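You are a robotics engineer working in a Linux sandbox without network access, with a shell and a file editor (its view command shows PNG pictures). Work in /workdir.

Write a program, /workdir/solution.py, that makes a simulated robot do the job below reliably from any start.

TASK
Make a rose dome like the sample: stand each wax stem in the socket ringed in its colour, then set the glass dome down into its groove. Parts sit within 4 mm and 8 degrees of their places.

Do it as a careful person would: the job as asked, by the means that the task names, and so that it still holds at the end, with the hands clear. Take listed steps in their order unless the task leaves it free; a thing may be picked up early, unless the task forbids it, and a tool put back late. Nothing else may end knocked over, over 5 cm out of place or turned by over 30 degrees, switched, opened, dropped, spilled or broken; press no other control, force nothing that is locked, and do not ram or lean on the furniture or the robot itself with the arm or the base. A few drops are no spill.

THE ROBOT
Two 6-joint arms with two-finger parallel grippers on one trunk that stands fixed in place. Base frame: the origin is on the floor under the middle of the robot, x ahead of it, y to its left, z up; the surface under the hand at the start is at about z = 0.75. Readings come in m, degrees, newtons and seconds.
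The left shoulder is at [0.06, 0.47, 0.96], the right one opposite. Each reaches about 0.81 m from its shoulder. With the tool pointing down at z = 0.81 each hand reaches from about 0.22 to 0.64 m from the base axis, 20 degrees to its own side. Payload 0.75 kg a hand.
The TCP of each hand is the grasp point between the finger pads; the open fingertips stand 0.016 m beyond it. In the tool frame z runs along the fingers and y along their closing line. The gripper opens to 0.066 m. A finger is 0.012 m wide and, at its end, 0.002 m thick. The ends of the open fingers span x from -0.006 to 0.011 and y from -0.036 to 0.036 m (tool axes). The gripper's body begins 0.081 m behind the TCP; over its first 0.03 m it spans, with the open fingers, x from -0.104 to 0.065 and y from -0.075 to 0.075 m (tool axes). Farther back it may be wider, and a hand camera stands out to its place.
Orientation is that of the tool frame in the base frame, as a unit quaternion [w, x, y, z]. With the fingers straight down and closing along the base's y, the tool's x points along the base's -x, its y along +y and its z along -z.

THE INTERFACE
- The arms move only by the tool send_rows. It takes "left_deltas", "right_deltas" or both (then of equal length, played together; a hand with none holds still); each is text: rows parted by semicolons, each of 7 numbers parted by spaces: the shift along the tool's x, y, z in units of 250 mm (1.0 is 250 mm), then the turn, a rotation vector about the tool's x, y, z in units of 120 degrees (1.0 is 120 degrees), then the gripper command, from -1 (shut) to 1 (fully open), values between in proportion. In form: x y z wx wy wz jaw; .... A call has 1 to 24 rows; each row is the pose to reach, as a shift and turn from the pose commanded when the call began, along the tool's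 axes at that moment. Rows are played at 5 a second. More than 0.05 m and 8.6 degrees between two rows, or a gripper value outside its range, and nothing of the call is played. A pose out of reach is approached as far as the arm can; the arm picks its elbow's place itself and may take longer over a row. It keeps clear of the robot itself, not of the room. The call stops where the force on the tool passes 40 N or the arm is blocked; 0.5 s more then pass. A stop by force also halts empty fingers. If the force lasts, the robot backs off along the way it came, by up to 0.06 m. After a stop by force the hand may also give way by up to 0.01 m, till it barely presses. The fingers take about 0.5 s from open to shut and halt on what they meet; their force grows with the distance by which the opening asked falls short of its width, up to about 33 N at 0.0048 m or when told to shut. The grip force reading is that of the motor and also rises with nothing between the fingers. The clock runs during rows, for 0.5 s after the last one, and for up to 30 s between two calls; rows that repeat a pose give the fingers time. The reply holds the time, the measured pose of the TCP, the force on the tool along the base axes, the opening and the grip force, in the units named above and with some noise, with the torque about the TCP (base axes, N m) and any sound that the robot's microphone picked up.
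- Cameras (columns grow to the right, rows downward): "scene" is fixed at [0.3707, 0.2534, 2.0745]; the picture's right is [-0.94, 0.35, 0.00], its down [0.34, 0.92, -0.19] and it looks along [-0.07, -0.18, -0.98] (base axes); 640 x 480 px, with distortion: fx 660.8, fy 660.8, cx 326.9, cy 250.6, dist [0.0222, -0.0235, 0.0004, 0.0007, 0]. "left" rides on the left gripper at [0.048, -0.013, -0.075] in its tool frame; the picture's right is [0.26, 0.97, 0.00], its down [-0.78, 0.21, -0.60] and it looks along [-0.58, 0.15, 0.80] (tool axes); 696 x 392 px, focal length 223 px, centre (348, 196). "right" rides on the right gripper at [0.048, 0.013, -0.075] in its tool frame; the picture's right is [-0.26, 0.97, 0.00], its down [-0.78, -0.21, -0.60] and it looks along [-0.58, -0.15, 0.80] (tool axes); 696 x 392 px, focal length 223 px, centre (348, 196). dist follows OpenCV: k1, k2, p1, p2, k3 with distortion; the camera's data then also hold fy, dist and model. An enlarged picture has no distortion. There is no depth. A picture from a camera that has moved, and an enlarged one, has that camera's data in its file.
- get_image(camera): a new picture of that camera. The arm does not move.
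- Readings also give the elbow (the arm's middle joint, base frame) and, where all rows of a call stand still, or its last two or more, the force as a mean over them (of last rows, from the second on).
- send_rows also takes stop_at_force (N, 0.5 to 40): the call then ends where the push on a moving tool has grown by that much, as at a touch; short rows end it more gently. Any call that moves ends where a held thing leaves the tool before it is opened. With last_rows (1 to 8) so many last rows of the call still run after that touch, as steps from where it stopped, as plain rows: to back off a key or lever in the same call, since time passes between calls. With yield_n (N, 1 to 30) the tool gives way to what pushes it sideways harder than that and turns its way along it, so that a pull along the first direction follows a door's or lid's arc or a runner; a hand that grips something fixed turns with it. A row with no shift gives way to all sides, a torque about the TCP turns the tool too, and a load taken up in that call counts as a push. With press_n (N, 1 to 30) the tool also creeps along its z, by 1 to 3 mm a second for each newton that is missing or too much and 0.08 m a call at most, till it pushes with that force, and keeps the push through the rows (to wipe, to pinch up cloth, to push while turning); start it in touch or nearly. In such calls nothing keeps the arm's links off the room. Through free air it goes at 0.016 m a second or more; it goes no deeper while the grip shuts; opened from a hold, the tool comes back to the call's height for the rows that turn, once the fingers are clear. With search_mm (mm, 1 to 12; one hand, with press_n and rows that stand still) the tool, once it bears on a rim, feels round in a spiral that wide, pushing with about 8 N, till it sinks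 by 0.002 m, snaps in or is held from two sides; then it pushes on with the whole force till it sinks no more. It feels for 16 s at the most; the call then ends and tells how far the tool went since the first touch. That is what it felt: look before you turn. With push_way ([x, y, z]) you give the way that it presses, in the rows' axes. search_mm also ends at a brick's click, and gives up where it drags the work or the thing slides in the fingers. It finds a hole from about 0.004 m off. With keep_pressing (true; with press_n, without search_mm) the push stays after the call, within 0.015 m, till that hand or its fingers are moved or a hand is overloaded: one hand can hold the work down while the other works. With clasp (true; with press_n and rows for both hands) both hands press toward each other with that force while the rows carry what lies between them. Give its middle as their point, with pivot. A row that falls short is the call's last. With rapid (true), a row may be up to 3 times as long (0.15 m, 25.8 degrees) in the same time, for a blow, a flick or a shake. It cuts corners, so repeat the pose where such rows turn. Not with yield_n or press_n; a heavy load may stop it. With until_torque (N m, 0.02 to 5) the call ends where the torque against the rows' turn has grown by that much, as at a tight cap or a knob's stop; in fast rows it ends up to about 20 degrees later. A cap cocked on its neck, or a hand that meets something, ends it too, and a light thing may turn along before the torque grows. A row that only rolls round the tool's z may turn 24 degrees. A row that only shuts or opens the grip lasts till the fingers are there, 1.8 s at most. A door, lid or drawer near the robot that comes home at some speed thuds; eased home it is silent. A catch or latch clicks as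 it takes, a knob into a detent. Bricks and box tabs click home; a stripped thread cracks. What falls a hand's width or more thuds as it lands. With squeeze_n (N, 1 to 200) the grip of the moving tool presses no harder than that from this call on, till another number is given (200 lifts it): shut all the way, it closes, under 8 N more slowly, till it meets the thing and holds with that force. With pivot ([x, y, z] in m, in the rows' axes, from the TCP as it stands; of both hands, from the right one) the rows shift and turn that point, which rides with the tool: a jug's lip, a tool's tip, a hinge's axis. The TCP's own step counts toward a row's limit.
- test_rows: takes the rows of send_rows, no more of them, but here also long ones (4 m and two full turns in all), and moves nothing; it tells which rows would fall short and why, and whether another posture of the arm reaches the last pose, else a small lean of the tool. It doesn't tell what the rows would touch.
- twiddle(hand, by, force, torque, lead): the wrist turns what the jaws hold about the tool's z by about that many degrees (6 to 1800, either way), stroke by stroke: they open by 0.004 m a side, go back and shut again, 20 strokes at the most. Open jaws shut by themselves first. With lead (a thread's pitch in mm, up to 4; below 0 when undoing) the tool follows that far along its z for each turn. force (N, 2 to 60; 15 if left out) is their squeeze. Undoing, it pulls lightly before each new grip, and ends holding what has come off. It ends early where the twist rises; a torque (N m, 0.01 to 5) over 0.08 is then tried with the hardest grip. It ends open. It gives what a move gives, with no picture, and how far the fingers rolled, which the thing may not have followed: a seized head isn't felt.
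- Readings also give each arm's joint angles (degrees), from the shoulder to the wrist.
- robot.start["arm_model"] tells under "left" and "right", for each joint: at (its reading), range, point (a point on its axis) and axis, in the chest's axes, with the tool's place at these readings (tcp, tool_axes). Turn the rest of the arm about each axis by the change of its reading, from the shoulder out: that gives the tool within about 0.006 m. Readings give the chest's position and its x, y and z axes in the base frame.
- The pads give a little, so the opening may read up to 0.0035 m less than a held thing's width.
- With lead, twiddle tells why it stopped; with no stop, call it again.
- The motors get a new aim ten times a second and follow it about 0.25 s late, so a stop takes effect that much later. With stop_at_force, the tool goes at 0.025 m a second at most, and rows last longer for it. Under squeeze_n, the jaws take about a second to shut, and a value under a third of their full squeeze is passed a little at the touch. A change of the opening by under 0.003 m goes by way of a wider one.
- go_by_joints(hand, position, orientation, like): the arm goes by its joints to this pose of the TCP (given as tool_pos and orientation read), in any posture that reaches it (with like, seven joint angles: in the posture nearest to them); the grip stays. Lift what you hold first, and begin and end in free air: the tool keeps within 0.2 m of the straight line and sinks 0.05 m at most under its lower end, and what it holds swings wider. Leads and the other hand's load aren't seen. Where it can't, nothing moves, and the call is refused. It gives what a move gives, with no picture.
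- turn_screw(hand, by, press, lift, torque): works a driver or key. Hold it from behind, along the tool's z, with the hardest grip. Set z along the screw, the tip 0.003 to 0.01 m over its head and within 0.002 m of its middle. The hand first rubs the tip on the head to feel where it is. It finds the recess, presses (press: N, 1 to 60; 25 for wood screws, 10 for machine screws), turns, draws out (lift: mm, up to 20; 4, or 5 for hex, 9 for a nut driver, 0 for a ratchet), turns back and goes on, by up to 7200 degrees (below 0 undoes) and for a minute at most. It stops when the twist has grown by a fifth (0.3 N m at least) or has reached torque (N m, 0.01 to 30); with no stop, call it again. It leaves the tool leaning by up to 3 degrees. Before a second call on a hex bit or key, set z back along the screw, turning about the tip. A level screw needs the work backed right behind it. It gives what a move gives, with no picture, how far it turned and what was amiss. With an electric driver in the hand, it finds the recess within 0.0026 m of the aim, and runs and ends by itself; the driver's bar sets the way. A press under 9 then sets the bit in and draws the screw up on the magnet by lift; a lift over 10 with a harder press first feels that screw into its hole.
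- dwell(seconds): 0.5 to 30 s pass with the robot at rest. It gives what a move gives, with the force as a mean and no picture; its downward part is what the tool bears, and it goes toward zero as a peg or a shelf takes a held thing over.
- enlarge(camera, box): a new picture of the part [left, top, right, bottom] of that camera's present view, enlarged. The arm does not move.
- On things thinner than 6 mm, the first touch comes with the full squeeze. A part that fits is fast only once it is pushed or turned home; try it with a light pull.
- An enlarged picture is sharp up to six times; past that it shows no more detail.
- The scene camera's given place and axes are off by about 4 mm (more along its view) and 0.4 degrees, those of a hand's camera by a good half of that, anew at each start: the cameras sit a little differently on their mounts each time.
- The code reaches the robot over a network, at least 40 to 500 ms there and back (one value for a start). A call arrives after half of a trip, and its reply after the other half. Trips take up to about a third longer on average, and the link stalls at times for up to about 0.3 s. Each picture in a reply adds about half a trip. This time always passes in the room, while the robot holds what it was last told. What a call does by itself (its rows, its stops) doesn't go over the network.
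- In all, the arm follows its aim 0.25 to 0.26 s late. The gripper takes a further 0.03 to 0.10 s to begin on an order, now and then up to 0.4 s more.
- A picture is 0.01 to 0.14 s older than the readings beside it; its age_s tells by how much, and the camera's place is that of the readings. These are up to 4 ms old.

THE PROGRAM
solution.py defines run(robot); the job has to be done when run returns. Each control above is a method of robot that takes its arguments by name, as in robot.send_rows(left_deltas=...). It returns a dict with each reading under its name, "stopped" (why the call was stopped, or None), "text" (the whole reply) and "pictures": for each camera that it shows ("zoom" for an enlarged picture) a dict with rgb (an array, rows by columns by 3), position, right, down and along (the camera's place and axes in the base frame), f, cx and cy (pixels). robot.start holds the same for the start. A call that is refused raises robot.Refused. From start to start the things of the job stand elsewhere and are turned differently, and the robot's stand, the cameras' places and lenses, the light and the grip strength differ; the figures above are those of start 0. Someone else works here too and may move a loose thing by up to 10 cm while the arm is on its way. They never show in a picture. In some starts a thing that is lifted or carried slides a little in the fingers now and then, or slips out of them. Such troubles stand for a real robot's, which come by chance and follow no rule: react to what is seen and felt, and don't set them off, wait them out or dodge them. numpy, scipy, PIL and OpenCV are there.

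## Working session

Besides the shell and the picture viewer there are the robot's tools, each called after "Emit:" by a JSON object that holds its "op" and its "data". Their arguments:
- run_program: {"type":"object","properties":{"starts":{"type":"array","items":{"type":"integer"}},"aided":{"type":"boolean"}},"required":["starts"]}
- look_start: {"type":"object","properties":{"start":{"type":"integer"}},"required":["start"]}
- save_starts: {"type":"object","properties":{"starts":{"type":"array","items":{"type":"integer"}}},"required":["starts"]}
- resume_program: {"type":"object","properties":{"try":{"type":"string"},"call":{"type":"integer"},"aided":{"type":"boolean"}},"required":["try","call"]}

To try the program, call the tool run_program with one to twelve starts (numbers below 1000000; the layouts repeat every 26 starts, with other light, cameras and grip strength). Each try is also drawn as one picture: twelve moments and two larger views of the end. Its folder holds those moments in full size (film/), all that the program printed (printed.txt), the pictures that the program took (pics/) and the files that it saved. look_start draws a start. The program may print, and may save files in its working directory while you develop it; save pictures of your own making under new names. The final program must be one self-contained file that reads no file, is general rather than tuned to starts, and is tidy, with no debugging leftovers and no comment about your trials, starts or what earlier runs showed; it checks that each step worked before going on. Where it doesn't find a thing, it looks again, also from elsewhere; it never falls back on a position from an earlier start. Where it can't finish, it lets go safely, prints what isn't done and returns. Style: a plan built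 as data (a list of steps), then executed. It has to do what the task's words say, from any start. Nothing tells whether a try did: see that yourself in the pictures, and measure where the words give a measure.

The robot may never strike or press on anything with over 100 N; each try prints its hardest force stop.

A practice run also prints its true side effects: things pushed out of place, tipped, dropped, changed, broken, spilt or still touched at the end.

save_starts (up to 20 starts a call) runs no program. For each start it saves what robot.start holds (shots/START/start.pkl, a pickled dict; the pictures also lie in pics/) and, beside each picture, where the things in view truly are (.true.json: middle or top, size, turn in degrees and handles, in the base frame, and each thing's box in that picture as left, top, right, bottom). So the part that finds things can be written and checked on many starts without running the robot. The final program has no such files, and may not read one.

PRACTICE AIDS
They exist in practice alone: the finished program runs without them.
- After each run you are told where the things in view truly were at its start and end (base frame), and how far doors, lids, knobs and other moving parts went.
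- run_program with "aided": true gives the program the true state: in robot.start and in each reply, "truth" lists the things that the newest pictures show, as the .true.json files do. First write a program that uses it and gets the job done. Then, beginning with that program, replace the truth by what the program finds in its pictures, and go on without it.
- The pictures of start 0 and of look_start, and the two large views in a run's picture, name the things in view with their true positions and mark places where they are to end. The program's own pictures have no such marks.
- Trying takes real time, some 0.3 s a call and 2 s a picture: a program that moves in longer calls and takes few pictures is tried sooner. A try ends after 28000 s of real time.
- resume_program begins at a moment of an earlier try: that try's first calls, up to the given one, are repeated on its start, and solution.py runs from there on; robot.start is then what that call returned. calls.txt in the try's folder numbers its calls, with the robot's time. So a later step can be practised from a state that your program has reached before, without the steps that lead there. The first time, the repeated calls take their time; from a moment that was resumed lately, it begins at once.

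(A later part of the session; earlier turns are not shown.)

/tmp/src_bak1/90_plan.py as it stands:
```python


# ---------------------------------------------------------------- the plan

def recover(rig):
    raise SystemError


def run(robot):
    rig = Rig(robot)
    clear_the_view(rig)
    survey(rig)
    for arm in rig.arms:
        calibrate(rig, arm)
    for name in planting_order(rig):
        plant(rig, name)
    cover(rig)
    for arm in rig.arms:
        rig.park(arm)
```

```bash
cd /workdir; cat src/50_survey.py src/60_rig.py
```

```text
# ---------------------------------------------------------------- finding things in a top view

def blobs(view, material, blur, least):
    """The pixels at which a blurred material peaks, strongest first."""
    field = cv2.GaussianBlur(view.field(material) * view.seen, (0, 0), blur)
    peaks = (field >= cv2.dilate(field, np.ones((15, 15), np.uint8))) & (field > least)
    rows, columns = np.nonzero(peaks)
    found = []
    for pixel in np.stack([columns, rows], axis=1)[np.argsort(-field[peaks])][:400]:
        if all(norm(pixel - other) > 2 * blur for other in found):
            found.append(pixel)
    return found


def find_plinth(top, planted):
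    """The frame of the plinth whose rings are not under glass, or None."""
    brown = top.field("brown")
    offsets = np.hypot(*np.mgrid[-68:69, -68:69])
    inside, outside = (offsets > 40) & (offsets < 56), (offsets > 61) & (offsets < 68)
    top.fields["disc", 0] = cv2.filter2D(brown, -1, inside / inside.sum() - outside / outside.sum())
    options = [align_plinth(top.around(pixel, 80),
                            pose(rot_z(turn), top.on_level(pixel, TABLE + PLINTH_HEIGHT)), planted, 0.01)
               for pixel in blobs(top, "disc", 2, 0.35)[:4] for turn in rad(np.arange(0, 360, 6))]
    frame, score = max(options, key=lambda option: option[1], default=(None, 0))
    if score < 0.55:
        return None
    clear = top.hiding([standing_stem(frame, name) for name in planted], 1)
    return fit_outline([clear], RINGS + [PLINTH_BODY], frame, 0.005 * LEVEL, 0.1 * UP, slack=0).frame


def find_table_edge(top, plinth):
    """The x of the table's near edge: the first long step down in brightness before the plinth."""
    column, row = top.project(plinth[:3, 3]).astype(int)
    shade, seen = (image[row:, max(column - 350, 0):column + 350]
                   for image in (top.field("shade"), top.seen))
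    share = np.sum((shade[4:] - shade[:-4] > 0.15) * seen[4:], axis=1) / (seen[4:].sum(axis=1) + 1)
    return top.on_level([column, row + 4 + np.argmax(np.append(share, 1) > 0.55)], TABLE)[0]


def find_domes(top):
    """The domes that stand on the table, and those that stand on a plinth."""
    loose, mounted = [], []
    for pixel in blobs(top, "gold", 6, 0.4)[:8]:
        rim, base = (pose(position=top.on_level(pixel, floor + KNOB_HEIGHT) - KNOB_HEIGHT * UP)
                     for floor in (TABLE, TABLE + PLINTH_HEIGHT - GROOVE_DEPTH))
        body = fit_outline([top], [PLINTH_BODY], shifted(base, GROOVE_DEPTH * UP),
                           0.004 * LEVEL, 0, (0.007, 0.004, 0.002))
        glass = fit_outline([top], [GLASS], rim, 0.004 * LEVEL, 0, (0.005, 0.003))
        if body.support[0, 0] > 0.35:
            mounted.append(Dome(base))
        elif glass.support[0, 0] > 0.5:
            loose.append(Dome(glass.frame))
    return loose, mounted


def find_block(top):
    """The drying block's frame, or None."""
    wood = (top.field("wood") * top.seen > 0.4).astype(np.uint8)
    wood = cv2.morphologyEx(wood, cv2.MORPH_CLOSE, np.ones((9, 9), np.uint8))
    wood = cv2.morphologyEx(wood, cv2.MORPH_OPEN, cv2.getStructuringElement(cv2.MORPH_ELLIPSE, (41, 41)))
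    for shape in cv2.findContours(wood, cv2.RETR_EXTERNAL, cv2.CHAIN_APPROX_SIMPLE)[0]:
        rim = top.on_level(shape[:, 0], TABLE + BLOCK_SIZE[2] / 2)
        (x, y), sides, turn = cv2.minAreaRect((1000 * rim[:, :2]).astype(np.float32))
        if np.allclose(np.sort(sides)[::-1] / 1000, BLOCK_SIZE[:2], atol=0.03):
            guess = pose(rot_z(rad(turn + 90 * (sides[1] > sides[0]))), [x / 1000, y / 1000, TABLE])
            return fit_outline([top], [BLOCK], guess, 0.005 * LEVEL, 0.05 * UP, (0.008, 0.003)).frame
    return None


def find_stems(top, colour, count):
    """Up to `count` lying or leaning stems of a colour, the clearest first."""
    turns, rises = (grid.ravel() for grid in np.meshgrid(rad(np.arange(0, 360, 1.5)),
                                                         [lying_slope(colour), rad(30), rad(45)]))
    axes = heading(turns) * np.cos(rises)[:, None] + UP * np.sin(rises)[:, None]
    heights = TABLE + STALK_RADIUS + head_middle(colour) * axes[:, 2]
    options = []
    for pixel in blobs(top, colour, 5, 0.45 if colour == "green" else 0.25)[:8]:
        for nudge in itertools.product((-3, 0, 3), repeat=2):
            heads = top.on_level(pixel + nudge, heights)
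            scores = stem_scores(top, colour, heads, axes, 0.001) * np.where(rises > rad(20), 0.8, 1)
            best = np.argmax(scores)
            options.append((scores[best], pixel, heads[best], axes[best]))
    found = []
    for score, pixel, head, axis in sorted(options, key=lambda option: -option[0]):
        taken = [top.project(np.linspace(*stem.ends, 20)) for stem in found]
        if score > 0.35 and all(norm(line - pixel, axis=1).min() > 9 for line in taken):
            found.append(Stem(axis_frame(head - head_middle(colour) * axis, axis), colour))
    return found[:count]


# ---------------------------------------------------------------- the bench

WORK_DEPTH, CLUTTER_HEIGHT = 0.365, 0.115
DECK_FRONT, DECK_TOP = 0.185, 0.84


def beyond(*excess):
    """Signed distance to a box or cylinder, from how far points are past each of its bounds."""
    excess = np.stack(excess)
    return norm(np.maximum(excess, 0), axis=0) + np.minimum(excess.max(axis=0), 0)


def distance_to_balls(points, spheres):
    """Distance to a cluster of spheres; only a lower bound for points far from it."""
    distance = np.full(points.shape[:-1], np.inf)
    for group in np.array_split(spheres, len(spheres) // 40 + 1):
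        middle = group[:, :3].mean(axis=0)
        gaps = norm(points - middle, axis=-1) - np.max(norm(group[:, :3] - middle, axis=1) + group[:, 3])
        near = gaps < 0.1
        gaps[near] = np.min(cdist(points[near], group[:, :3]) - group[:, 3], axis=1)
        distance = np.minimum(distance, gaps)
    return distance


def gap_between(spheres, others):
    """The clearance between each set of spheres and some other spheres."""
    return np.min(distance_to_balls(spheres[..., :3], others) - spheres[..., 3], axis=-1)


class Bench:
    """Where everything on the table stands. All beyond the work strip counts as clutter."""

    def __init__(self):
        self.plinth = self.edge = self.dome = self.block = None
        self.samples = []
        self.loose = []
        self.planted = set()

    def socket(self, name):
        return apply(self.plinth, SOCKETS[name][1][None])[0]

    def standing(self, without=()):
        return [standing_stem(self.plinth, name) for name in self.planted if name not in without]

    def free_socket(self, colour):
        return next(name for name in SOCKETS if SOCKETS[name][0] == colour and name not in self.planted)

    def remove(self, part):
        self.loose = [stem for stem in self.loose if stem is not part]
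        self.dome = None if part is self.dome else self.dome

    def missing(self, colour):
        """How many stems of a colour are neither planted nor known to lie somewhere."""
        return (sum(ring == colour for ring, _ in SOCKETS.values())
                - sum(stem.colour == colour for stem in self.loose + self.standing()))

    def above_table(self, points):
        return beyond(points[..., 2] - TABLE, self.edge - 0.004 - points[..., 0])

    def distance(self, points, without=()):
        """From points to the nearest thing on the table, leaving out the parts and names given."""
        def cylinder(middle, radius, top):
            offset = points - middle
            return beyond(np.hypot(offset[..., 0], offset[..., 1]) - radius, offset[..., 2] - top)

        ahead, height = self.edge + WORK_DEPTH - points[..., 0], points[..., 2] - TABLE
        gaps = [beyond(ahead, height - CLUTTER_HEIGHT),
                beyond(points[..., 0] - DECK_FRONT, points[..., 2] - DECK_TOP)]
        if "plinth" not in without:
            gaps += [cylinder(self.plinth[:3, 3], PLINTH_RADIUS, -0.009), cylinder(self.plinth[:3, 3], 0.04, 0)]
        for dome in [self.dome, *self.samples]:
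            if dome and dome not in without:
                gaps += [cylinder(dome.foot, DOME_RADIUS + 0.003, 0.13), cylinder(dome.foot, 0.017, 0.17)]
        gaps += [cylinder(sample.foot, 0.08, 0.025) for sample in self.samples]
        if self.block is not None:
            local = abs(apply(inverse(self.block), points))
            gaps.append(beyond(*np.moveaxis(local - BLOCK_SIZE * [0.5, 0.5, 1], -1, 0)))
        gaps += [distance_to_balls(points, stem.balls)
                 for stem in self.loose + self.standing(without) if stem not in without]
        return np.min(gaps, axis=0)

    def room(self, spheres, without=(), table=True):
        """The clearance of each set of spheres."""
        gaps = self.distance(spheres[..., :3], without)
        if table:
            gaps = np.minimum(gaps, self.above_table(spheres[..., :3]))
        return np.min(gaps - spheres[..., 3], axis=-1)

    def read_fixtures(self, top):
        """Takes the domes, the plinth, the table's edge and the block from a top view."""
        loose, mounted = find_domes(top)
        if self.plinth is not None:
            loose += [dome for dome in mounted if norm((dome.frame - self.plinth)[:2, 3]) < PLINTH_RADIUS]
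        self.dome = self.dome or next(iter(loose), None)
        self.samples = [dome for dome in mounted if dome not in loose] or self.samples
        plinth = find_plinth(top.hiding(self.samples), self.planted)
        if plinth is not None:
            stayed = self.plinth is not None and norm((plinth - self.plinth)[:3, 3]) < 0.006
            self.plinth = pose((self.plinth if stayed else plinth)[:3, :3], plinth[:3, 3])
        if self.edge is None and self.plinth is not None:
            self.edge = find_table_edge(top, self.plinth)
        if self.edge is not None:
            depth = top.on_level(grid([0], range(len(top.seen))), TABLE)[:, 0] - self.edge
            top.seen[(depth < -0.05) | (depth > WORK_DEPTH + 0.03)] = 0
        block = find_block(top)
        self.block = self.block if block is None else block

    def read_stems(self, top):
        """Adds the stems that a top view shows and that are still missing."""
        top = top.hiding(self.samples)
        top.hide(self.dome.solids[1:] if self.dome else [], 4)
        top.hide([apply(self.plinth, ring.corners) for ring in RINGS], 1)
        for colour in "red", "yellow", "pink", "green":
            if self.missing(colour):
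                self.loose += find_stems(top.hiding(self.loose + self.standing(), 2), colour,
                                         self.missing(colour))


# ---------------------------------------------------------------- moving and looking

PARKED = rad([-35, -25, 100, 0, 105, 0])


def awkwardness(q):
    """A cost for postures near a joint's end, a straight wrist or a straight elbow."""
    ends = np.minimum(q - JOINT_LOW, JOINT_HIGH - q)
    cost = (np.sum(ramp(ends, rad(12), 0) ** 2, axis=-1) + 3 * ramp(abs(q[..., 4]), rad(28), rad(8)) ** 2
            + 2 * ramp(q[..., 2], rad(45), rad(15)) ** 2)
    return np.nan_to_num(cost, nan=np.inf)


class Rig:
    """The two arms, the cameras and what is known of the bench."""

    def __init__(self, robot):
        self.arms = [Arm(robot, "left"), Arm(robot, "right")]
        self.eyes = Eyes(robot, {arm.name: arm for arm in self.arms})
        self.bench = Bench()
        self.random = np.random.default_rng(0)
        self.setbacks = 0

    def scatter(self, count):
        """Random costs that make a repeated step choose differently."""
        return 0.25 * self.setbacks * self.random.random(count)

    def other(self, arm):
        return self.arms[arm is self.arms[0]]

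    def apart(self, arm, spheres):
        """The clearance between each set of spheres and the other arm."""
        other = self.other(arm)
        return gap_between(spheres, np.vstack(other.body(np.array([other.tip, *other.claimed]))))

    def room(self, arm, tips):
        """An arm's clearance at each tip pose. Room beside the glass, which tips easily, counts for less."""
        spheres, dome = arm.body(tips), self.bench.dome
        room = np.minimum(self.bench.room(spheres), self.apart(arm, spheres) - 0.015)
        if dome:
            offset, radius = spheres[..., :3] - dome.foot, spheres[..., 3]
            berth = beyond(0.3 * (norm(offset[..., :2], axis=-1) - DOME_RADIUS - radius),
                           offset[..., 2] - dome.length - radius)
            room = np.minimum(room, 0.021 + np.maximum(berth.min(axis=1), 0))
        return room

    def detours(self, start, goal):
        """Ever wider ways from one posture to another, as lists of stops."""
        def raised(q, angle):
            return q - rad([0, angle, 0, 0, 0, 0])

        yield []
        for first, second in (6, 6), (0, 12), (12, 0), (12, 12), (0, 26), (26, 0), (26, 26), (42, 42):
            yield [raised(q, angle) for q, angle in ((start, first), (goal, second)) if angle]
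        for _ in range(15):
            middle = raised((start + goal) / 2, 30) + rad(20) * self.random.normal(size=6)
            yield [raised(start, 15), np.clip(middle, JOINT_LOW + 0.5, JOINT_HIGH - 0.3), raised(goal, 15)]

    def find_way(self, arm, goal, margin):
        """The stops of a way to a posture that keeps a margin from everything but near its ends, or None."""
        best, least = None, 0.7 * margin
        for detour in self.detours(arm.q, goal):
            stops = [arm.q, *detour, goal]
            tips = np.array([arm.tip_at(q) for a, b in zip(stops, stops[1:])
                             for q in np.linspace(a, b, int(np.max(abs(b - a) * [3, 3, 3, 1, 1, 1]) / rad(5)) + 2)])
            room = self.room(arm, tips)
            due = np.min([room[end] + 0.25 * norm((tips - tips[end])[:, :3, 3], axis=1) for end in (0, -1)], axis=0)
            lack = np.max(np.minimum(due, margin) - room)
            if lack < least and room.min() > min(0.003, room[0] - 0.002):
                best, least = stops, lack
            if least < 0.004:
                break
        return best

    def travel(self, arm, goals, margin=0.05):
        """Brings an arm to the first of some postures to which there is a way."""
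        way = next(filter(None, (self.find_way(arm, goal, wanted) for wanted in (margin, margin / 2)
                                 for goal in np.atleast_2d(goals))), None)
        if way is None:
            raise Setback(f"there is no free way for the {arm.name} arm")
        for stop in way[1:]:
            arm.swing_to(stop)

    def park(self, arm):
        if np.max(abs(arm.q - PARKED)) > rad(5):
            self.travel(arm, PARKED)
        if not arm.held and arm.jaw < FULL_OPENING - 0.001:
            arm.set_jaw(FULL_OPENING)

    def viewpoints(self, arm, target, distances, count=5000):
        """Random postures in which the hand's camera looks past the fingers at a target: joint
        angles, tip poses and the directions from the target to the camera."""
        sides = direction(self.random.uniform(0, 2 * np.pi, count),
                          np.arcsin(self.random.uniform(0.2, 1, count)))
        gaze = swing(unit([0.028, 0, 0] - arm.eye[:3, 3]), UP)
        axes = axes_from(-sides, self.random.normal(size=(count, 3))) @ gaze
        tips = pose(axes, target + sides * self.random.uniform(*distances, (count, 1)) - axes @ arm.eye[:3, 3])
        q = arm.postures(tips)
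        rows, ways = np.nonzero(awkwardness(q) < 1.2)
        return q[rows, ways], tips[rows], sides[rows]

    def watch(self, arm, points, cost, distances=(0.17, 0.3), without=()):
        """Takes a hand's camera to a free view of some points, from the side that costs least."""
        target = points.mean(axis=0)
        q, tips, sides = self.viewpoints(arm, target, distances)
        cameras, local = (tips @ arm.eye)[:, :3, 3], apply(inverse(tips @ arm.eye), points)
        outside = np.max(abs(local[..., :2]) - local[..., 2:] * HAND_LENS[1:3] / HAND_LENS[0], axis=(1, 2))
        costs = (cost(sides) + 0.3 * awkwardness(q) + 0.08 * norm(q - arm.q, axis=1) + self.scatter(len(q))
                 + 2 * norm(cameras - target, axis=1) + 3 * ramp(outside, -0.02, 0.02))
        checked = np.full(len(q), np.inf)
        for rows in np.array_split(np.argsort(costs), len(q) // 150 + 1):
            if not len(rows) or np.sum(checked < costs[rows[0]]) >= 8:
                break
            sight = balls(np.linspace(points[:, None], cameras[rows], 50, axis=2)[:, :, 1:-8], 0)
            in_tip = balls(apply(inverse(tips[rows]), sight[..., :3]), 0)
            free = np.min([self.bench.room(sight, without, table=False), self.apart(arm, sight),
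                           gap_between(in_tip, hand_balls(arm.opening))], axis=0)
            hidden, room = ramp(free, 0.004, -0.002), self.room(arm, tips[rows])
            checked[rows] = np.where(room > 0.02, costs[rows] + hidden.max(axis=0) + 3 * hidden.mean(axis=0)
                                     + 2 * ramp(room, 0.05, 0), np.inf)
        best = np.argsort(checked)[[0, 1, 3, 7, 15, 30]]
        self.travel(arm, q[best[np.isfinite(checked[best])]])

    def sight_plinth(self, arm, reach, tilt=0.0):
        """The plinth's frame as it shows to a hand's camera."""
        bench = self.bench
        view = self.eyes.look(arm.name, apply(bench.plinth, PLINTH_BODY.corners), 0.005 + reach)
        view = view.hiding([hand.carried for hand in self.arms if isinstance(hand.held, Stem)])
        frame, support = fit_plinth(view, bench.plinth, bench.planted, reach, tilt)
        if support < (0.55 if tilt else 0.33):
            raise Setback("the plinth is not where it was seen")
        return frame

    def view_by_plinth(self, arm, points, margin):
        """A hand camera's view of some points, its place set right by the plinth that it also sees."""
        frame = self.sight_plinth(arm, 0.012)
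        error = (frame - self.bench.plinth)[:3, 3]
        if norm(error) > 0.01:
            raise Setback("the plinth has been moved")
        self.bench.plinth = shifted(frame, -error)
        view = self.eyes.look(arm.name, points, margin + norm(error))
        view.camera = shifted(view.camera, -error)
        return view


def clear_the_view(rig):
    """Raises both arms and swings them out to the sides."""
    for arm in rig.arms:
        arm.swing_to(np.concatenate([arm.q[:1], PARKED[1:5], arm.q[5:]]))
    for arm in rig.arms:
        arm.swing_to(PARKED)


def top_views(rig):
    """Views of the whole bench: the scene camera's, then those of the hands from high over it."""
    yield top_view(rig.eyes.tiles("scene"))
    for arm in rig.arms:
        for bearing in 15, 55:
            rig.travel(arm, PARKED + rad([bearing + 35, 15, -15, 0, 10, 0]))
            tiles = rig.eyes.tiles(arm.name)
            rig.park(arm)
            yield top_view(tiles)


def survey(rig):
    """Finds the plinth, the dome and the stems that are not yet planted."""
    bench = rig.bench
    for arm in rig.arms:
        rig.park(arm)
    bench.dome, bench.loose = None, []
    for top in top_views(rig):
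        bench.read_fixtures(top)
        if bench.plinth is not None:
            bench.read_stems(top)
            if bench.dome and not any(map(bench.missing, STEM_LENGTH)):
                return
    if bench.plinth is None:
        raise Setback("the plinth is not to be seen")


def calibrate(rig, arm, count=10):
    """Shows a hand's camera the plinth from many postures and fits the arm's errors to that."""
    plinth = rig.bench.plinth
    arm.errors = np.zeros(len(ERROR_SIZE))
    q, tips, sides = rig.viewpoints(arm, plinth[:3, 3], (0.17, 0.33), 1200)
    q, tips = q[sides[:, 2] > 0.6], tips[sides[:, 2] > 0.6]
    room = np.concatenate([rig.room(arm, part) for part in np.array_split(tips, 6)])
    sightings, visited = [], []
    while len(sightings) < count and len(visited) < len(sightings) + 5:
        margin = 0.075 if len(sightings) < 2 else 0.055 if len(sightings) < 4 else 0.045
        novelty = np.min([norm((q - other) / q.std(axis=0), axis=1) for other in visited] or [0], axis=0)
        visited.append(q[np.argmax(novelty - 0.4 * norm(q - arm.q, axis=1) - 1000 * np.maximum(margin - room, 0))])
        with suppress(Setback):
            rig.travel(arm, visited[-1], margin)
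            frame = rig.sight_plinth(arm, 0.05 if len(sightings) < 3 else 0.02, tilt=0.08)
            sightings.append((arm.q, inverse(arm.tip @ arm.eye) @ frame))
            misses = arm.calibrate(sightings, plinth)
    if len(sightings) < count or np.sort(misses)[-3] > 0.0016:
        raise Setback(f"the {arm.name} camera's views of the plinth do not agree")
    survey(rig)
    if norm((rig.bench.plinth - plinth)[:3, 3]) > 0.002:
        raise Setback("the plinth has been moved")
```

```bash
cd /workdir; cat src/70_grips.py
```

```text
# ---------------------------------------------------------------- choosing grips

APPROACH, STAGING, HOVER = 0.04, 0.06, 0.01
PLANTING_LEANS = rad([48, 54, 60, 66, 72])
CARRYING_LEANS = rad([40, 55, 70, 85, 100, 115, 130, -55, -70, -85, -100, -115, -130])
RELOCATION_COST, HOPELESS = 2.0, 10.0


@dataclass
class Reach:
    """A tip pose, what it costs, and the posture from which the hand moves in to it."""
    cost: float
    tip: np.ndarray
    posture: np.ndarray


@dataclass
class Grip(Reach):
    """A way to take a part; `direct` if the part can go to its place without a new grip."""
    arm: Arm
    part: Part
    opening: float
    direct: bool = True

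    @property
    def held(self):
        return in_hand(self.tip, self.part)


def in_hand(tip, part):
    """A part in the frame of a tip, squared and centred between the fingers as their grip leaves it."""
    frame = inverse(tip) @ part.frame
    place, axis = -frame[:3, 3] @ frame[:3, 2], unit(frame[:3, 2] * [1, 0, 1])
    side = np.cross([0, 1, 0], axis)
    return replace(part, frame=pose(axes_from(axis, -side if side[2] > 0 else side),
                                    (frame[:3, 3] + place * frame[:3, 2]) * [1, 0, 1] - place * axis))


def backed_off(tips, distance):
    return shifted(tips, -distance * tips[..., :3, 2])


def release_opening(stem):
    """A sprig drops with its leaves between the fingers; a rose only needs its stalk freed."""
    return 0.034 if stem.colour == "green" else 0.013


def cheapest(options):
    return min((option for option in options if option and option.cost < HOPELESS),
               key=lambda option: option.cost, default=None)


def reach_costs(rig, arm, stations, without, wanted=0.008):
    """For (stack of tip poses, opening) stations passed one after another: what each pass costs
    in awkwardness and lack of room, and the posture in which it begins."""
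    q = np.stack([arm.postures(tips) for tips, _ in stations])
    costs = awkwardness(q).max(axis=0) + HOPELESS * np.any(abs(np.diff(q, axis=0)) > rad(50), axis=(0, 3))
    ways, costs = costs.argmin(axis=1), costs.min(axis=1)
    room = np.where(costs < HOPELESS, np.inf, -np.inf)
    for tips, opening in stations[::-1]:
        for rows in np.array_split(np.nonzero(room > -0.004)[0], len(costs) // 300 + 1):
            body = arm.body(tips[rows], opening)
            floor = np.min(rig.bench.above_table(body) - body[..., 3], axis=1)
            room[rows] = np.where(floor < -0.0005, -np.inf,
                                  np.minimum(room[rows], rig.bench.room(body, without, table=False)))
    costs += np.where(room > -0.004, ramp(room, wanted, 0) ** 2 + 4 * ramp(room, 0.001, -0.004), np.inf)
    return costs, q[0, np.arange(len(ways)), ways]


def stalk_grips(frames, leans, places, rolls):
    """Tip poses that touch stalks at `places` from the foot. The hand comes from the stalks' x
    side, turned by `rolls`; its fingers make the angles `leans` with the way to the foot, which
    is on the camera's side where the angle is positive."""
    fingers = -direction(np.asarray(rolls), np.pi / 2 - np.abs(leans))
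    return frames @ pose(axes_from(fingers, np.multiply.outer(-np.sign(leans), UP)), np.multiply.outer(places, UP))


def taking_options(rig, arm, stem, leans):
    """The cheapest grip on a stem for each lean and place on its stalk."""
    places = [0.014, 0.016, 0.018] if stem.colour == "green" else np.linspace(0.016, bare_length(stem.colour) - 0.004, 7)
    lean, place, roll = grid(leans, places, rad([0, -10, 10, -20, 20, -32, 32, -45, 45])).T
    head, shut = stem.balls[stem.balls[:, 3] > 0.003], hand_balls(2 * STALK_RADIUS)
    best = {}
    for opening, price in (0.016, 0), (0.011, 0.3):
        tips = stalk_grips(pose(axes_from(stem.axis, UP), stem.foot), lean, place, roll)
        ends = apply(tips, np.vstack([solid[:4] for solid in finger_solids(opening)]))
        bite = np.minimum(rig.bench.above_table(ends).min(axis=1) / np.maximum(-tips[:, 2, 2], 0.1), 0.005)
        tips = backed_off(tips, -bite[:, None])
        crowding = gap_between(balls(apply(tips, shut[:, :3]), shut[:, 3]), head)
        costs, q = reach_costs(rig, arm, [(station, opening) for station in (
            backed_off(tips, APPROACH), shifted(tips, APPROACH * UP), tips)], [stem])
        costs += (price + roll ** 2 + 2 * ramp(bite, 0.0045, 0.001) ** 2 + ramp(crowding, 0.002, -0.002) ** 2
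                  + np.where((bite < 0.001) | (crowding < -0.002), np.inf, rig.scatter(len(costs))))
        for k in sorted(np.nonzero(costs < HOPELESS)[0], key=costs.__getitem__):
            best[lean[k], place[k]] = cheapest([best.get((lean[k], place[k])),
                                                Grip(costs[k], tips[k], q[k], arm, stem, opening)])
    return list(best.values())


def sinking_depth(held):
    """How deep a held stem can be put into its socket before the fingers come near the plinth."""
    ends = apply(inverse(held.frame), finger_section(0, 0))
    return min(SOCKET_DEPTH - 0.002, ends[:, 2].min() - 0.0015)


def planting(rig, arm, held, name, without=()):
    """The best way to bring a held stem to a socket."""
    bench, depth, opening = rig.bench, sinking_depth(held), release_opening(held)
    frames = pose(axes_from(UP, heading(rad(np.arange(0, 360, 8.0)))), bench.socket(name) - depth * UP)
    tips = frames @ inverse(held.frame)
    entry = [backed_off(shifted(tips, (depth + HOVER) * UP), share * STAGING) for share in (1, 0.5, 0.25, 0)]
    costs, q = reach_costs(rig, arm, [(station, 2 * STALK_RADIUS) for station in entry]
                           + [(backed_off(tips, 0.02), opening), (tips, opening)], [*without, "plinth"], 0.005)
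    passing = np.min([bench.room(balls(apply(station, held.balls[:, :3]), held.balls[:, 3]), without)
                      for station in entry], axis=0)
    foot_off_view = angle_between(held.foot - arm.eye[:3, 3], arm.eye[:3, 2])
    costs += (4 * ramp(passing, 0.003, -0.006) + ramp(depth, 0.016, 0.006) ** 2 + HOPELESS * (depth < 0.006)
              + 2 * ramp(foot_off_view, rad(28), rad(46)) ** 2 + rig.scatter(len(costs)))
    k = np.argmin(costs)
    return Reach(costs[k], tips[k], q[k])


def handy_holds(colour):
    """Stems in the hand as they are usually held."""
    top = bare_length(colour) - 0.008
    holds = [(66, top)] + ([] if colour == "green" else [(54, 0.026), (54, top - 0.008)])
    return [Stem(inverse(backed_off(stalk_grips(pose(), rad(lean), place, 0.0), -0.003)), colour)
            for lean, place in holds]


def planting_cost(rig, arm, name, without):
    """What it costs an arm to serve a socket with a stem held as it likes."""
    return min(HOPELESS, *(planting(rig, arm, held, name, without).cost for held in handy_holds(SOCKETS[name][0])))


def planting_order(rig):
    """The two far sprigs first, then the rest in the order that leaves the hands most room and
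    does not take leaves past low rose heads."""
    bench = rig.bench

    @cache
    def trouble(name, earlier):
        bench.planted = {*first, *earlier}
        costs = [planting_cost(rig, arm, name, bench.loose) for arm in rig.arms]
        bench.planted = set()
        brushing = sum(ramp(STEM_LENGTH[SOCKETS[rose][0]], 0.095, 0.07) for rose in earlier)
        return 2 * min(costs) + 0.3 * min(max(costs), 3) + 8 * brushing * (name in sprigs)

    sprigs = [name for name in SOCKETS if SOCKETS[name][0] == "green"]
    first = sorted(sprigs, key=lambda name: -bench.socket(name)[0])[:2]
    return [*first, *min(itertools.permutations(name for name in SOCKETS if name not in first),
                         key=lambda rest: sum(trouble(name, frozenset(rest[:k])) for k, name in enumerate(rest)))]


def resting_places(rig, stem, name):
    """Frames of free places to lay a stem, and what it would cost to plant it from each."""
    bench = rig.bench
    x, y, bearing = grid(bench.edge + np.arange(0.08, WORK_DEPTH - 0.05, 0.025),
                         np.arange(-0.45, 0.5, 0.035), rad(np.arange(0, 360, 24))).T
    axes = direction(bearing, np.full(len(x), lying_slope(stem.colour)))
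    feet = np.stack([x, y, np.full(len(x), TABLE + 0.002)], axis=1) - axes * LEVEL * stem.length / 2
    lines = np.linspace(feet, feet + stem.length * axes, 5, axis=1)
    room = np.minimum(bench.room(balls(lines, 0), [stem], table=False), lines[..., 0].min(axis=1) - bench.edge - 0.02)
    frames, room = pose(axes_from(axes, UP), feet)[room > 0.025], room[room > 0.025]
    tips = stalk_grips(frames, rad(60), 0.024, 0.0)
    costs = np.min([reach_costs(rig, arm, [(tips, 0.022)], [stem], 0.02)[0] + planting_cost(rig, arm, name, [stem])
                    for arm in rig.arms], axis=0)
    costs += 0.5 * ramp(room, 0.06, 0.02) + norm(frames[:, :3, 3] - stem.foot, axis=1)
    best = np.argsort(costs)[:600:3]
    return frames[best], costs[best]


def laying(rig, arm, held, places, without=()):
    """The best way to lay a held stem in one of some resting places."""
    tips = places[0] @ inverse(held.frame)
    tips = shifted(tips, max(TABLE + 0.001 - apply(tips, finger_section(0, 0.02))[..., 2].min(), 0) * UP)
    costs, q = reach_costs(rig, arm, [(station, 0.02) for station in (
        shifted(tips, APPROACH * UP), backed_off(tips, APPROACH), tips)], without, 0.015)
    k = np.argmin(costs + places[1])
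    return Reach(0.5 * costs[k] + places[1][k], tips[k], q[k])


def best_grip(options, leaving, most=40):
    """The grip that costs least for taking and leaving together, or None."""
    best = None
    for grip in sorted(options, key=lambda grip: grip.cost)[:most]:
        if best is None or grip.cost < best.cost:
            best = cheapest([best, replace(grip, cost=grip.cost + leaving(grip).cost)])
    return best


def planting_grip(rig, stem, name):
    """The best grip for standing a stem in a socket straight from where it lies, or None."""
    return cheapest(best_grip(taking_options(rig, arm, stem, PLANTING_LEANS),
                              lambda grip: planting(rig, grip.arm, grip.held, name, [stem])) for arm in rig.arms)


def carrying_grip(rig, stem, name):
    """The best grip for laying a stem down where it is easy to take for a socket, or None."""
    places = resting_places(rig, stem, name)
    grip = cheapest(best_grip(taking_options(rig, arm, stem, CARRYING_LEANS),
                              lambda grip: laying(rig, grip.arm, grip.held, places, [stem]), 12) for arm in rig.arms)
    return grip and replace(grip, cost=min(grip.cost + RELOCATION_COST, HOPELESS - 1), direct=False)


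def stem_grip(rig, stems, name):
    """The best grip on any of some stems for a socket, direct or not, or None."""
    grip = cheapest(planting_grip(rig, stem, name) for stem in stems)
    if grip and grip.cost < RELOCATION_COST + 1:
        return grip
    return cheapest([grip, *(carrying_grip(rig, stem, name) for stem in stems)])


DOME_LIFT = PLINTH_HEIGHT - SOCKET_DEPTH + max(STEM_LENGTH.values()) + 0.02


def aloft(place):
    """Where the rim of a dome is carried over a place: high enough to clear the tallest stem."""
    return place * LEVEL + (TABLE + DOME_LIFT) * UP


def dome_way(bench, start, end):
    """The stops of a carried dome between two places, bent around whatever stands that tall."""
    aside = np.cross(UP, unit(end - start))
    ways = np.array([aloft(np.array([start, (start + end) / 2 + bend * aside, end]))
                     for bend in (0, 0.05, -0.05, 0.1, -0.1, 0.15, -0.15)])
    rims = np.linspace(ways[:, :-1], ways[:, 1:], 12, axis=2).reshape(len(ways), -1, 1, 3) + circle(DOME_RADIUS, 0, 12)
    room = bench.room(balls(rims, 0), [bench.dome, *SOCKETS]).min(axis=1)
    return ways[np.argmax(np.minimum(room, 0.018))]


def dome_grip(rig, dome):
    """The best grip on the dome's knob, and the tip poses that carry it until it hangs over the plinth."""
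    tilt, bearing, turn = grid(rad([-5, -15, -25, -35, -45, -55, -65, 15, 30, 45, 60]),
                               rad(np.arange(0, 360, 15)), rad([0, -20, 20, -45, 45])).T

    def tips(foot, share):
        frames = pose(axes_from(UP, heading(bearing + share * turn)), foot)
        return backed_off(stalk_grips(frames, tilt, np.full(len(tilt), KNOB_HEIGHT), 0 * tilt), -0.011)

    start, seat = dome.knob - KNOB_HEIGHT * UP, seated_dome(rig.bench.plinth).foot
    take, carry = tips(start, 0), list(map(tips, dome_way(rig.bench, start, seat), (0, 0.5, 1)))
    stations = [(station, FULL_OPENING) for station in (backed_off(take, STAGING), take, *carry, tips(seat, 1))]
    options = []
    for arm in rig.arms:
        costs, q = reach_costs(rig, arm, stations, [dome], 0.03)
        costs += 0.5 * (abs(tilt) - 0.4) ** 2 + 0.5 * (tilt > 0) + 0.3 * abs(turn) + rig.scatter(len(costs))
        k = np.argmin(costs)
        options.append((Grip(costs[k], take[k], q[k], arm, dome, FULL_OPENING), [stop[k] for stop in carry]))
    grip, way = min(options, key=lambda option: option[0].cost)
    if grip.cost > HOPELESS:
        raise Setback("neither hand can carry the dome to the plinth")
    return grip, way
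```

```bash
cd /workdir; cat src/80_stems.py src/90_plan.py
```

```text
# ---------------------------------------------------------------- handling parts

def locate(rig, arm, part, neighbours=()):
    """Looks at a loose part from two sides and puts its record, and its neighbours', right."""
    lying = isinstance(part, Stem)
    along = part.axis * lying
    points = part.ends + 0.005 * UP
    views, origins = {thing: [] for thing in (part, *neighbours)}, []

    def cost(sides):
        return (2 * abs(angle_between(sides, UP) - rad(35 if lying else 45)) + 2 * abs(sides @ along)
                + sum(5 * ramp(angle_between(sides, origin - part.middle), rad(55), 0) for origin in origins))

    for _ in range(2):
        rig.watch(arm, points, cost, (0.17, 0.3) if lying else (0.23, 0.34), [part])
        for thing in views:
            views[thing].append(rig.eyes.look(arm.name, np.vstack(thing.solids), 0.03))
        origins.append(views[part][-1].origin)
    for thing in views:
        fit = thing.measure(views[thing], 0.014, 0.35 if lying else 0.01)
        if fit.support[:, 0].min() > 0.35 and fit.support[:, 1].max() > 0.35:
            thing.frame = fit.frame
        elif thing is part:
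            raise Setback(f"the {part.name} is not where it was seen")


def check_grip(arm):
    if not arm.holds_well:
        raise Setback(f"the {arm.held.name} is not properly in the fingers")


def last_look(rig, arm, part):
    """How far, across the view of the hand that is about to take it, a part lies from its record."""
    view = rig.eyes.look(arm.name, np.vstack(part.solids), 0.015)
    fit = fit_outline([view], part.pieces, part.frame, 0.0015, 0.01 * LEVEL)
    if fit.support.max() < 0.45:
        raise Setback(f"the {part.name} has been moved")
    return across(replace(part, frame=fit.frame).middle - part.middle, part.middle - view.origin)


def pick(rig, grip, lifted):
    """Takes a part and lifts it until the tip is at a pose."""
    arm, part = grip.arm, grip.part
    rig.park(rig.other(arm))
    arm.set_jaw(grip.opening)
    rig.travel(arm, grip.posture)
    tip = shifted(grip.tip, last_look(rig, arm, part))
    arm.glide(backed_off(tip, 0.007), 0.05)
    arm.settle(backed_off(tip, 0.007), 0.0015, 2)
    arm.glide(backed_off(tip, -0.002), 0.02)
    arm.relax()
    if norm((arm.tip - tip)[:3, 3]) > 0.005:
        raise Setback(f"the fingers did not get to the {part.name}")
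    miss = (inverse(arm.tip) @ tip)[:3, 3] * [1, 0, 1]
    arm.set_jaw(part.gauge + 0.003, 4)
    arm.set_jaw(0.0)
    arm.held, arm.taken_at = replace(part, frame=shifted(grip.held.frame, miss)), tip
    if not arm.holds_well:
        let_go(arm, grip.opening)
        raise Setback(f"the fingers did not close on the {part.name} as they should")
    rig.bench.remove(part)
    arm.glide(lifted)
    check_grip(arm)


def let_go(arm, opening, distance=APPROACH):
    """Opens the fingers and draws them back along their length."""
    arm.held = None
    arm.relax()
    arm.set_jaw(opening, 2)
    arm.rest()
    arm.glide(backed_off(arm.tip, distance), 0.04)


def sight_held(rig, arm, shift, turn):
    """Measures from both hands how the held part lies to the plinth; tells whether it showed well enough."""
    bench = rig.bench
    arm.rest()
    check_grip(arm)
    views = [rig.view_by_plinth(rig.other(arm), np.vstack(arm.carried.solids), 2.5 * shift),
             rig.eyes.look(arm.name, np.vstack(arm.carried.solids), 2.5 * shift)]
    if isinstance(arm.held, Stem):
        with suppress(Setback):
            error = across((rig.sight_plinth(arm, 0.005) - bench.plinth)[:3, 3], bench.plinth[:3, 3] - views[1].origin)
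            bench.plinth, views[0].camera = shifted(bench.plinth, error), shifted(views[0].camera, error)
    fit = arm.carried.measure([view.hiding(bench.standing(), 2) for view in views],
                              np.array([shift, 0.0004, shift]), np.array([0.01, turn, 0.01]))
    if fit.support[0, 0] < 0.4:
        return False
    arm.held = replace(arm.held, frame=inverse(arm.tip) @ fit.frame)
    return True


def upright_over(arm, place):
    """The tip pose that stands the held part on a place, turned as little as need be."""
    part = arm.carried
    return shifted(turned_about(part.foot, swing(part.axis, UP)) @ arm.tip, place - part.foot)


def bring_observer(rig, arm, tips, points, distances):
    """Takes the other hand's camera to a side view of points to which an arm is about to come,
    and measures the held part from there."""
    own_side = unit((tips[-1] @ arm.eye)[:3, 3] - points.mean(axis=0))
    observer, tried = rig.other(arm), []

    def cost(sides):
        return (2 * (sides @ own_side) ** 2 + 2 * abs(sides[:, 2] - 0.5) + 0.7 * (1 - abs(sides @ tips[-1][:3, 1]))
                + sum(5 * ramp(angle_between(sides, side), rad(30), 0) for side in tried))

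    for _ in range(3):
        arm.claimed = tips
        rig.watch(observer, points, cost, distances)
        arm.claimed = []
        if sight_held(rig, arm, 0.005, 0.015 / arm.held.length):
            return
        tried.append((observer.tip @ observer.eye)[:3, 3] - points.mean(axis=0))
    raise Setback(f"the {arm.held.name} is not to be seen in the fingers")


def views_all_round(rig, part):
    """Ever longer lists of views of a part on the plinth, each time from one more side."""
    bench, views = rig.bench, []
    for arm, bearing in zip(rig.arms * 2, rad([80, -150, 150, -80])):
        side = direction(bearing, rad(35))
        rig.park(rig.other(arm))
        rig.watch(arm, np.array([bench.plinth[:3, 3] - PLINTH_HEIGHT * UP, part.ends[1]]),
                  lambda sides: 3 * angle_between(sides, side), (0.2, 0.34), [*SOCKETS, "plinth", bench.dome])
        with suppress(Setback):
            views.append(rig.view_by_plinth(arm, np.vstack(part.solids), 0.012))
        if len(views) > 1:
            yield views
    if len(views) < 3:
        raise Setback("the plinth is not where it was seen")


# ---------------------------------------------------------------- stems

def lay_down(rig, arm, name):
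    """Lays the held stem where it is easy to take for a socket."""
    reach = laying(rig, arm, arm.held, resting_places(rig, arm.carried, name))
    if not np.isfinite(reach.cost):
        reach = Reach(0, arm.taken_at, arm.joints_for(shifted(arm.taken_at, APPROACH * UP), arm.q))
    rig.travel(arm, reach.posture)
    arm.glide(reach.tip, 0.03)
    rig.bench.loose.append(arm.carried)
    let_go(arm, arm.opening + 0.014)


def sink(rig, arm, name, sideways):
    """Lowers the held stem into a socket, aiming a little to one side; tells whether it went in."""
    mouth, depth = rig.bench.socket(name) + sideways * arm.tip[:3, 1], sinking_depth(arm.held)
    near = upright_over(arm, mouth + 0.003 * UP)
    arm.glide(near, 0.02)
    arm.settle(near, 0.0009)
    for aim, least in (0.006, 0.0012), (depth, max(depth - 0.005, 0.004)):
        arm.glide(shifted(near, -(0.003 + aim) * UP), 0.012)
        if mouth[2] - arm.carried.foot[2] < least:
            return False
    return True


def stands_in_socket(bench, name, views):
    """Whether some views show a socket's stem upright and at its full depth."""
    stem = standing_stem(bench.plinth, name)
    fit = stem.measure([view.hiding(bench.standing([name]), 2) for view in views], np.array([0.001, 0.001, 0.005]), 0.025)
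    found = replace(stem, frame=fit.frame)
    return (fit.support[:, 1].max() > 0.4 and norm(found.middle - stem.middle) < 0.004
            and angle_between(found.axis, UP) < rad(7))


def insert(rig, arm, name):
    """Stands the held stem in a socket and draws the hand away."""
    bench = rig.bench
    reach = planting(rig, arm, arm.held, name)
    if reach.cost > HOPELESS:
        raise Setback(f"the {arm.held.name} cannot be planted as it is held")
    rig.travel(arm, reach.posture)
    marks = bench.socket(name) + np.outer([0.002, HOVER + 0.003, arm.held.length - SOCKET_DEPTH], UP)
    bring_observer(rig, arm, [reach.tip, upright_over(arm, bench.socket(name) + HOVER * UP)],
                   np.vstack([marks, arm.carried.foot - 0.003 * UP]), (0.17, 0.33))
    for sideways in 0, 0, 0.0017, -0.0017:
        depth = sinking_depth(arm.held)
        hover, home = (upright_over(arm, bench.socket(name) + height * UP) for height in (HOVER, -depth))
        if depth < 0.006 or bench.room(arm.body(np.array([hover, home]), arm.opening)).min() < -0.005:
            raise Setback(f"the {arm.held.name} has shifted in the fingers")
        arm.glide(hover, 0.04)
        sight_held(rig, arm, 0.003, 0.08)
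        if sink(rig, arm, name, sideways):
            break
        arm.glide(hover, 0.03)
    else:
        raise Setback(f"the {arm.held.name} does not go into its socket")
    bench.planted.add(name)
    let_go(arm, release_opening(arm.held), STAGING)
    view = rig.view_by_plinth(rig.other(arm), np.vstack(standing_stem(bench.plinth, name).solids), 0.012)
    if not stands_in_socket(bench, name, [view]):
        raise Setback("it does not show in its socket from here")


def lies_on(upper, lower):
    """Whether lifting one stem would lift another."""
    raised = lower.balls + np.outer(np.arange(0, 0.03, 0.003), [0, 0, 1, 0])[:, None]
    gaps = gap_between(raised, upper.balls)
    return gaps.min() < min(gaps[0], 0) - 0.001


def next_grip(rig, name):
    """Locates a stem for a socket and gives the grip on it, or on a stem that is in its way."""
    bench = rig.bench
    stems = [stem for stem in bench.loose if stem.colour == SOCKETS[name][0]]
    if not stems:
        raise Setback(f"no stem for the {name} is to be seen")
    grip = stem_grip(rig, stems, name)
    stem = grip.part if grip else stems[rig.random.integers(len(stems))]
    arm = grip.arm if grip else min(rig.arms, key=lambda arm: norm(arm.shoulder - stem.middle))
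    near = [other for other in bench.loose if other is not stem and gap_between(stem.balls, other.balls) < 0.03]
    locate(rig, arm, stem, near)
    above = [other for other in near if lies_on(other, stem)]
    grip = None if above else stem_grip(rig, [stem], name)
    grip = grip or cheapest(carrying_grip(rig, other, bench.free_socket(other.colour)) for other in above or near)
    if grip is None:
        raise Setback(f"neither hand can get at the {stem.name}")
    return grip


def plant(rig, name):
    """Fetches a stem for a socket, by way of a handier place if need be, and stands it there."""
    bench = rig.bench
    if name in bench.planted:
        survey(rig)
        if any(stands_in_socket(bench, name, views) for views in views_all_round(rig, standing_stem(bench.plinth, name))):
            return
        bench.planted.remove(name)
    for _ in range(4):
        survey(rig)
        grip = next_grip(rig, name)
        pick(rig, grip, shifted(grip.tip, APPROACH * UP))
        if grip.direct:
            insert(rig, grip.arm, name)
            return
        lay_down(rig, grip.arm, name if grip.part.colour == SOCKETS[name][0] else bench.free_socket(grip.part.colour))
    raise Setback(f"no grip brings a stem to the {name}")


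# ---------------------------------------------------------------- the dome

def dome_is_seated(rig):
    """Whether the hands' cameras see the dome level and at the bottom of its groove."""
    dome = seated_dome(rig.bench.plinth)
    for views in views_all_round(rig, dome):
        fit = dome.measure(views, 0.004, 0.05)
        found = Dome(fit.frame)
        if (fit.support[:, 0].mean() > 0.4 and norm(found.middle - dome.middle) < 0.0035
                and angle_between(found.axis, UP) < rad(4)):
            return True
    return False


def put_dome_back(rig, arm):
    """Carries the dome back to where it was taken and sets it down."""
    home = arm.taken_at @ arm.held.frame
    for stop, share in zip(dome_way(rig.bench, arm.carried.foot, home[:3, 3]), (0, 0.5, 1)):
        arm.glide(pose(blend(arm.carried.frame, home, share)[:3, :3], stop) @ inverse(arm.held.frame))
    arm.glide(home @ inverse(arm.held.frame), 0.03)
    rig.bench.dome = arm.carried
    let_go(arm, FULL_OPENING)


def lower_dome(rig, arm):
    """Lowers the dome that hangs over the plinth past the stems and into its groove, by sight."""
    bench = rig.bench
    top, seat = bench.plinth[:3, 3], seated_dome(bench.plinth).foot
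    bring_observer(rig, arm, [upright_over(arm, seat)], np.array([top + 0.02 * UP, aloft(top) + 0.03 * UP]), (0.26, 0.38))
    for height in 0.11, 0.07, 0.006:
        target = upright_over(arm, top + height * UP)
        arm.glide(target, 0.03)
        arm.settle(target, 0.0012)
        sight_held(rig, arm, 0.002, 0.03)
    arm.glide(upright_over(arm, seat - 0.003 * UP), 0.015)
    if norm(arm.carried.foot - seat) > 0.005:
        raise Setback("the dome does not go down into its groove")


def cover(rig):
    """Fetches the dome and sets it down into its groove."""
    bench = rig.bench
    survey(rig)
    if bench.dome is None:
        raise Setback("the dome is not to be seen")
    if norm((bench.dome.frame - bench.plinth)[:2, 3]) < PLINTH_RADIUS and dome_is_seated(rig):
        return
    arm = dome_grip(rig, bench.dome)[0].arm
    rig.park(rig.other(arm))
    locate(rig, arm, bench.dome)
    grip, way = dome_grip(rig, bench.dome)
    pick(rig, grip, way[0])
    for tip in way[1:]:
        grip.arm.glide(tip, 0.08)
    lower_dome(rig, grip.arm)
    bench.dome = grip.arm.carried
    let_go(grip.arm, FULL_OPENING)
    if not dome_is_seated(rig):
        raise Setback("the dome does not sit in its groove")


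# ---------------------------------------------------------------- the plan

def withdraw(rig, arm):
    """Draws a hand away from whatever it is close to, the way that gives most room."""
    back = -arm.tip[:3, 2]
    ways = [UP] if arm.held else [back, unit(back + UP), UP]
    paths = [shifted(arm.tip, np.outer(np.linspace(0.1, 1, 10), APPROACH * way)) for way in ways]
    if rig.room(arm, arm.tip[None])[0] < 0.02:
        for path in sorted(paths, key=lambda path: -np.minimum(rig.room(arm, path), 0.005).sum()):
            with suppress(Setback):
                arm.glide(path[-1], 0.04)
                return


def clear_hands(rig):
    """Puts down whatever is held and brings both hands out of the way."""
    for arm in rig.arms:
        arm.rest()
        arm.claimed = []
        if arm.opening < 0.0012:
            arm.held = None
    for arm in sorted(rig.arms, key=lambda arm: (bool(arm.held), -rig.bench.room(arm.body(arm.tip[None]))[0])):
        arm.swing_to(arm.q)
        if isinstance(arm.held, Dome):
            put_dome_back(rig, arm)
        withdraw(rig, arm)
        if arm.held:
            lay_down(rig, arm, rig.bench.free_socket(arm.held.colour))
        rig.park(arm)


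@dataclass
class Step:
    """A goal, and the action that reaches it or else raises a Setback."""
    goal: str
    action: object
    arguments: tuple = ()


def make_plan(rig):
    return [*(Step(f"calibrate the {arm.name} arm", calibrate, (arm,)) for arm in rig.arms),
            *(Step(f"stand the {name} in its socket", plant, (name,)) for name in planting_order(rig)),
            Step("set the dome down into its groove", cover)]


def attempt(rig, step, tries=6):
    """Runs a step, starting afresh with clear hands after each setback; tells whether it worked."""
    for setbacks in range(tries):
        rig.setbacks = setbacks
        try:
            if setbacks:
                clear_hands(rig)
            step.action(rig, *step.arguments)
            return True
        except Setback as setback:
            print(f"Setback while trying to {step.goal}: {setback}.")
    return False


def execute(rig, plan):
    """Runs steps in their order until one fails; gives the goals that were not reached."""
    for index, step in enumerate(plan):
        if not attempt(rig, step):
            return [left.goal for left in plan[index:]]
    return []


def run(robot):
    rig = Rig(robot)
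    undone = execute(rig, [Step("move the arms out of the picture", clear_the_view), Step("find the parts", survey)])
    undone += ["stand the stems", "set the dome down"] if undone else execute(rig, make_plan(rig))
    undone += execute(rig, [Step("take the hands clear", clear_hands)])
    print("Not done: " + "; ".join(undone) + "." if undone else "The rose dome is finished.")
```

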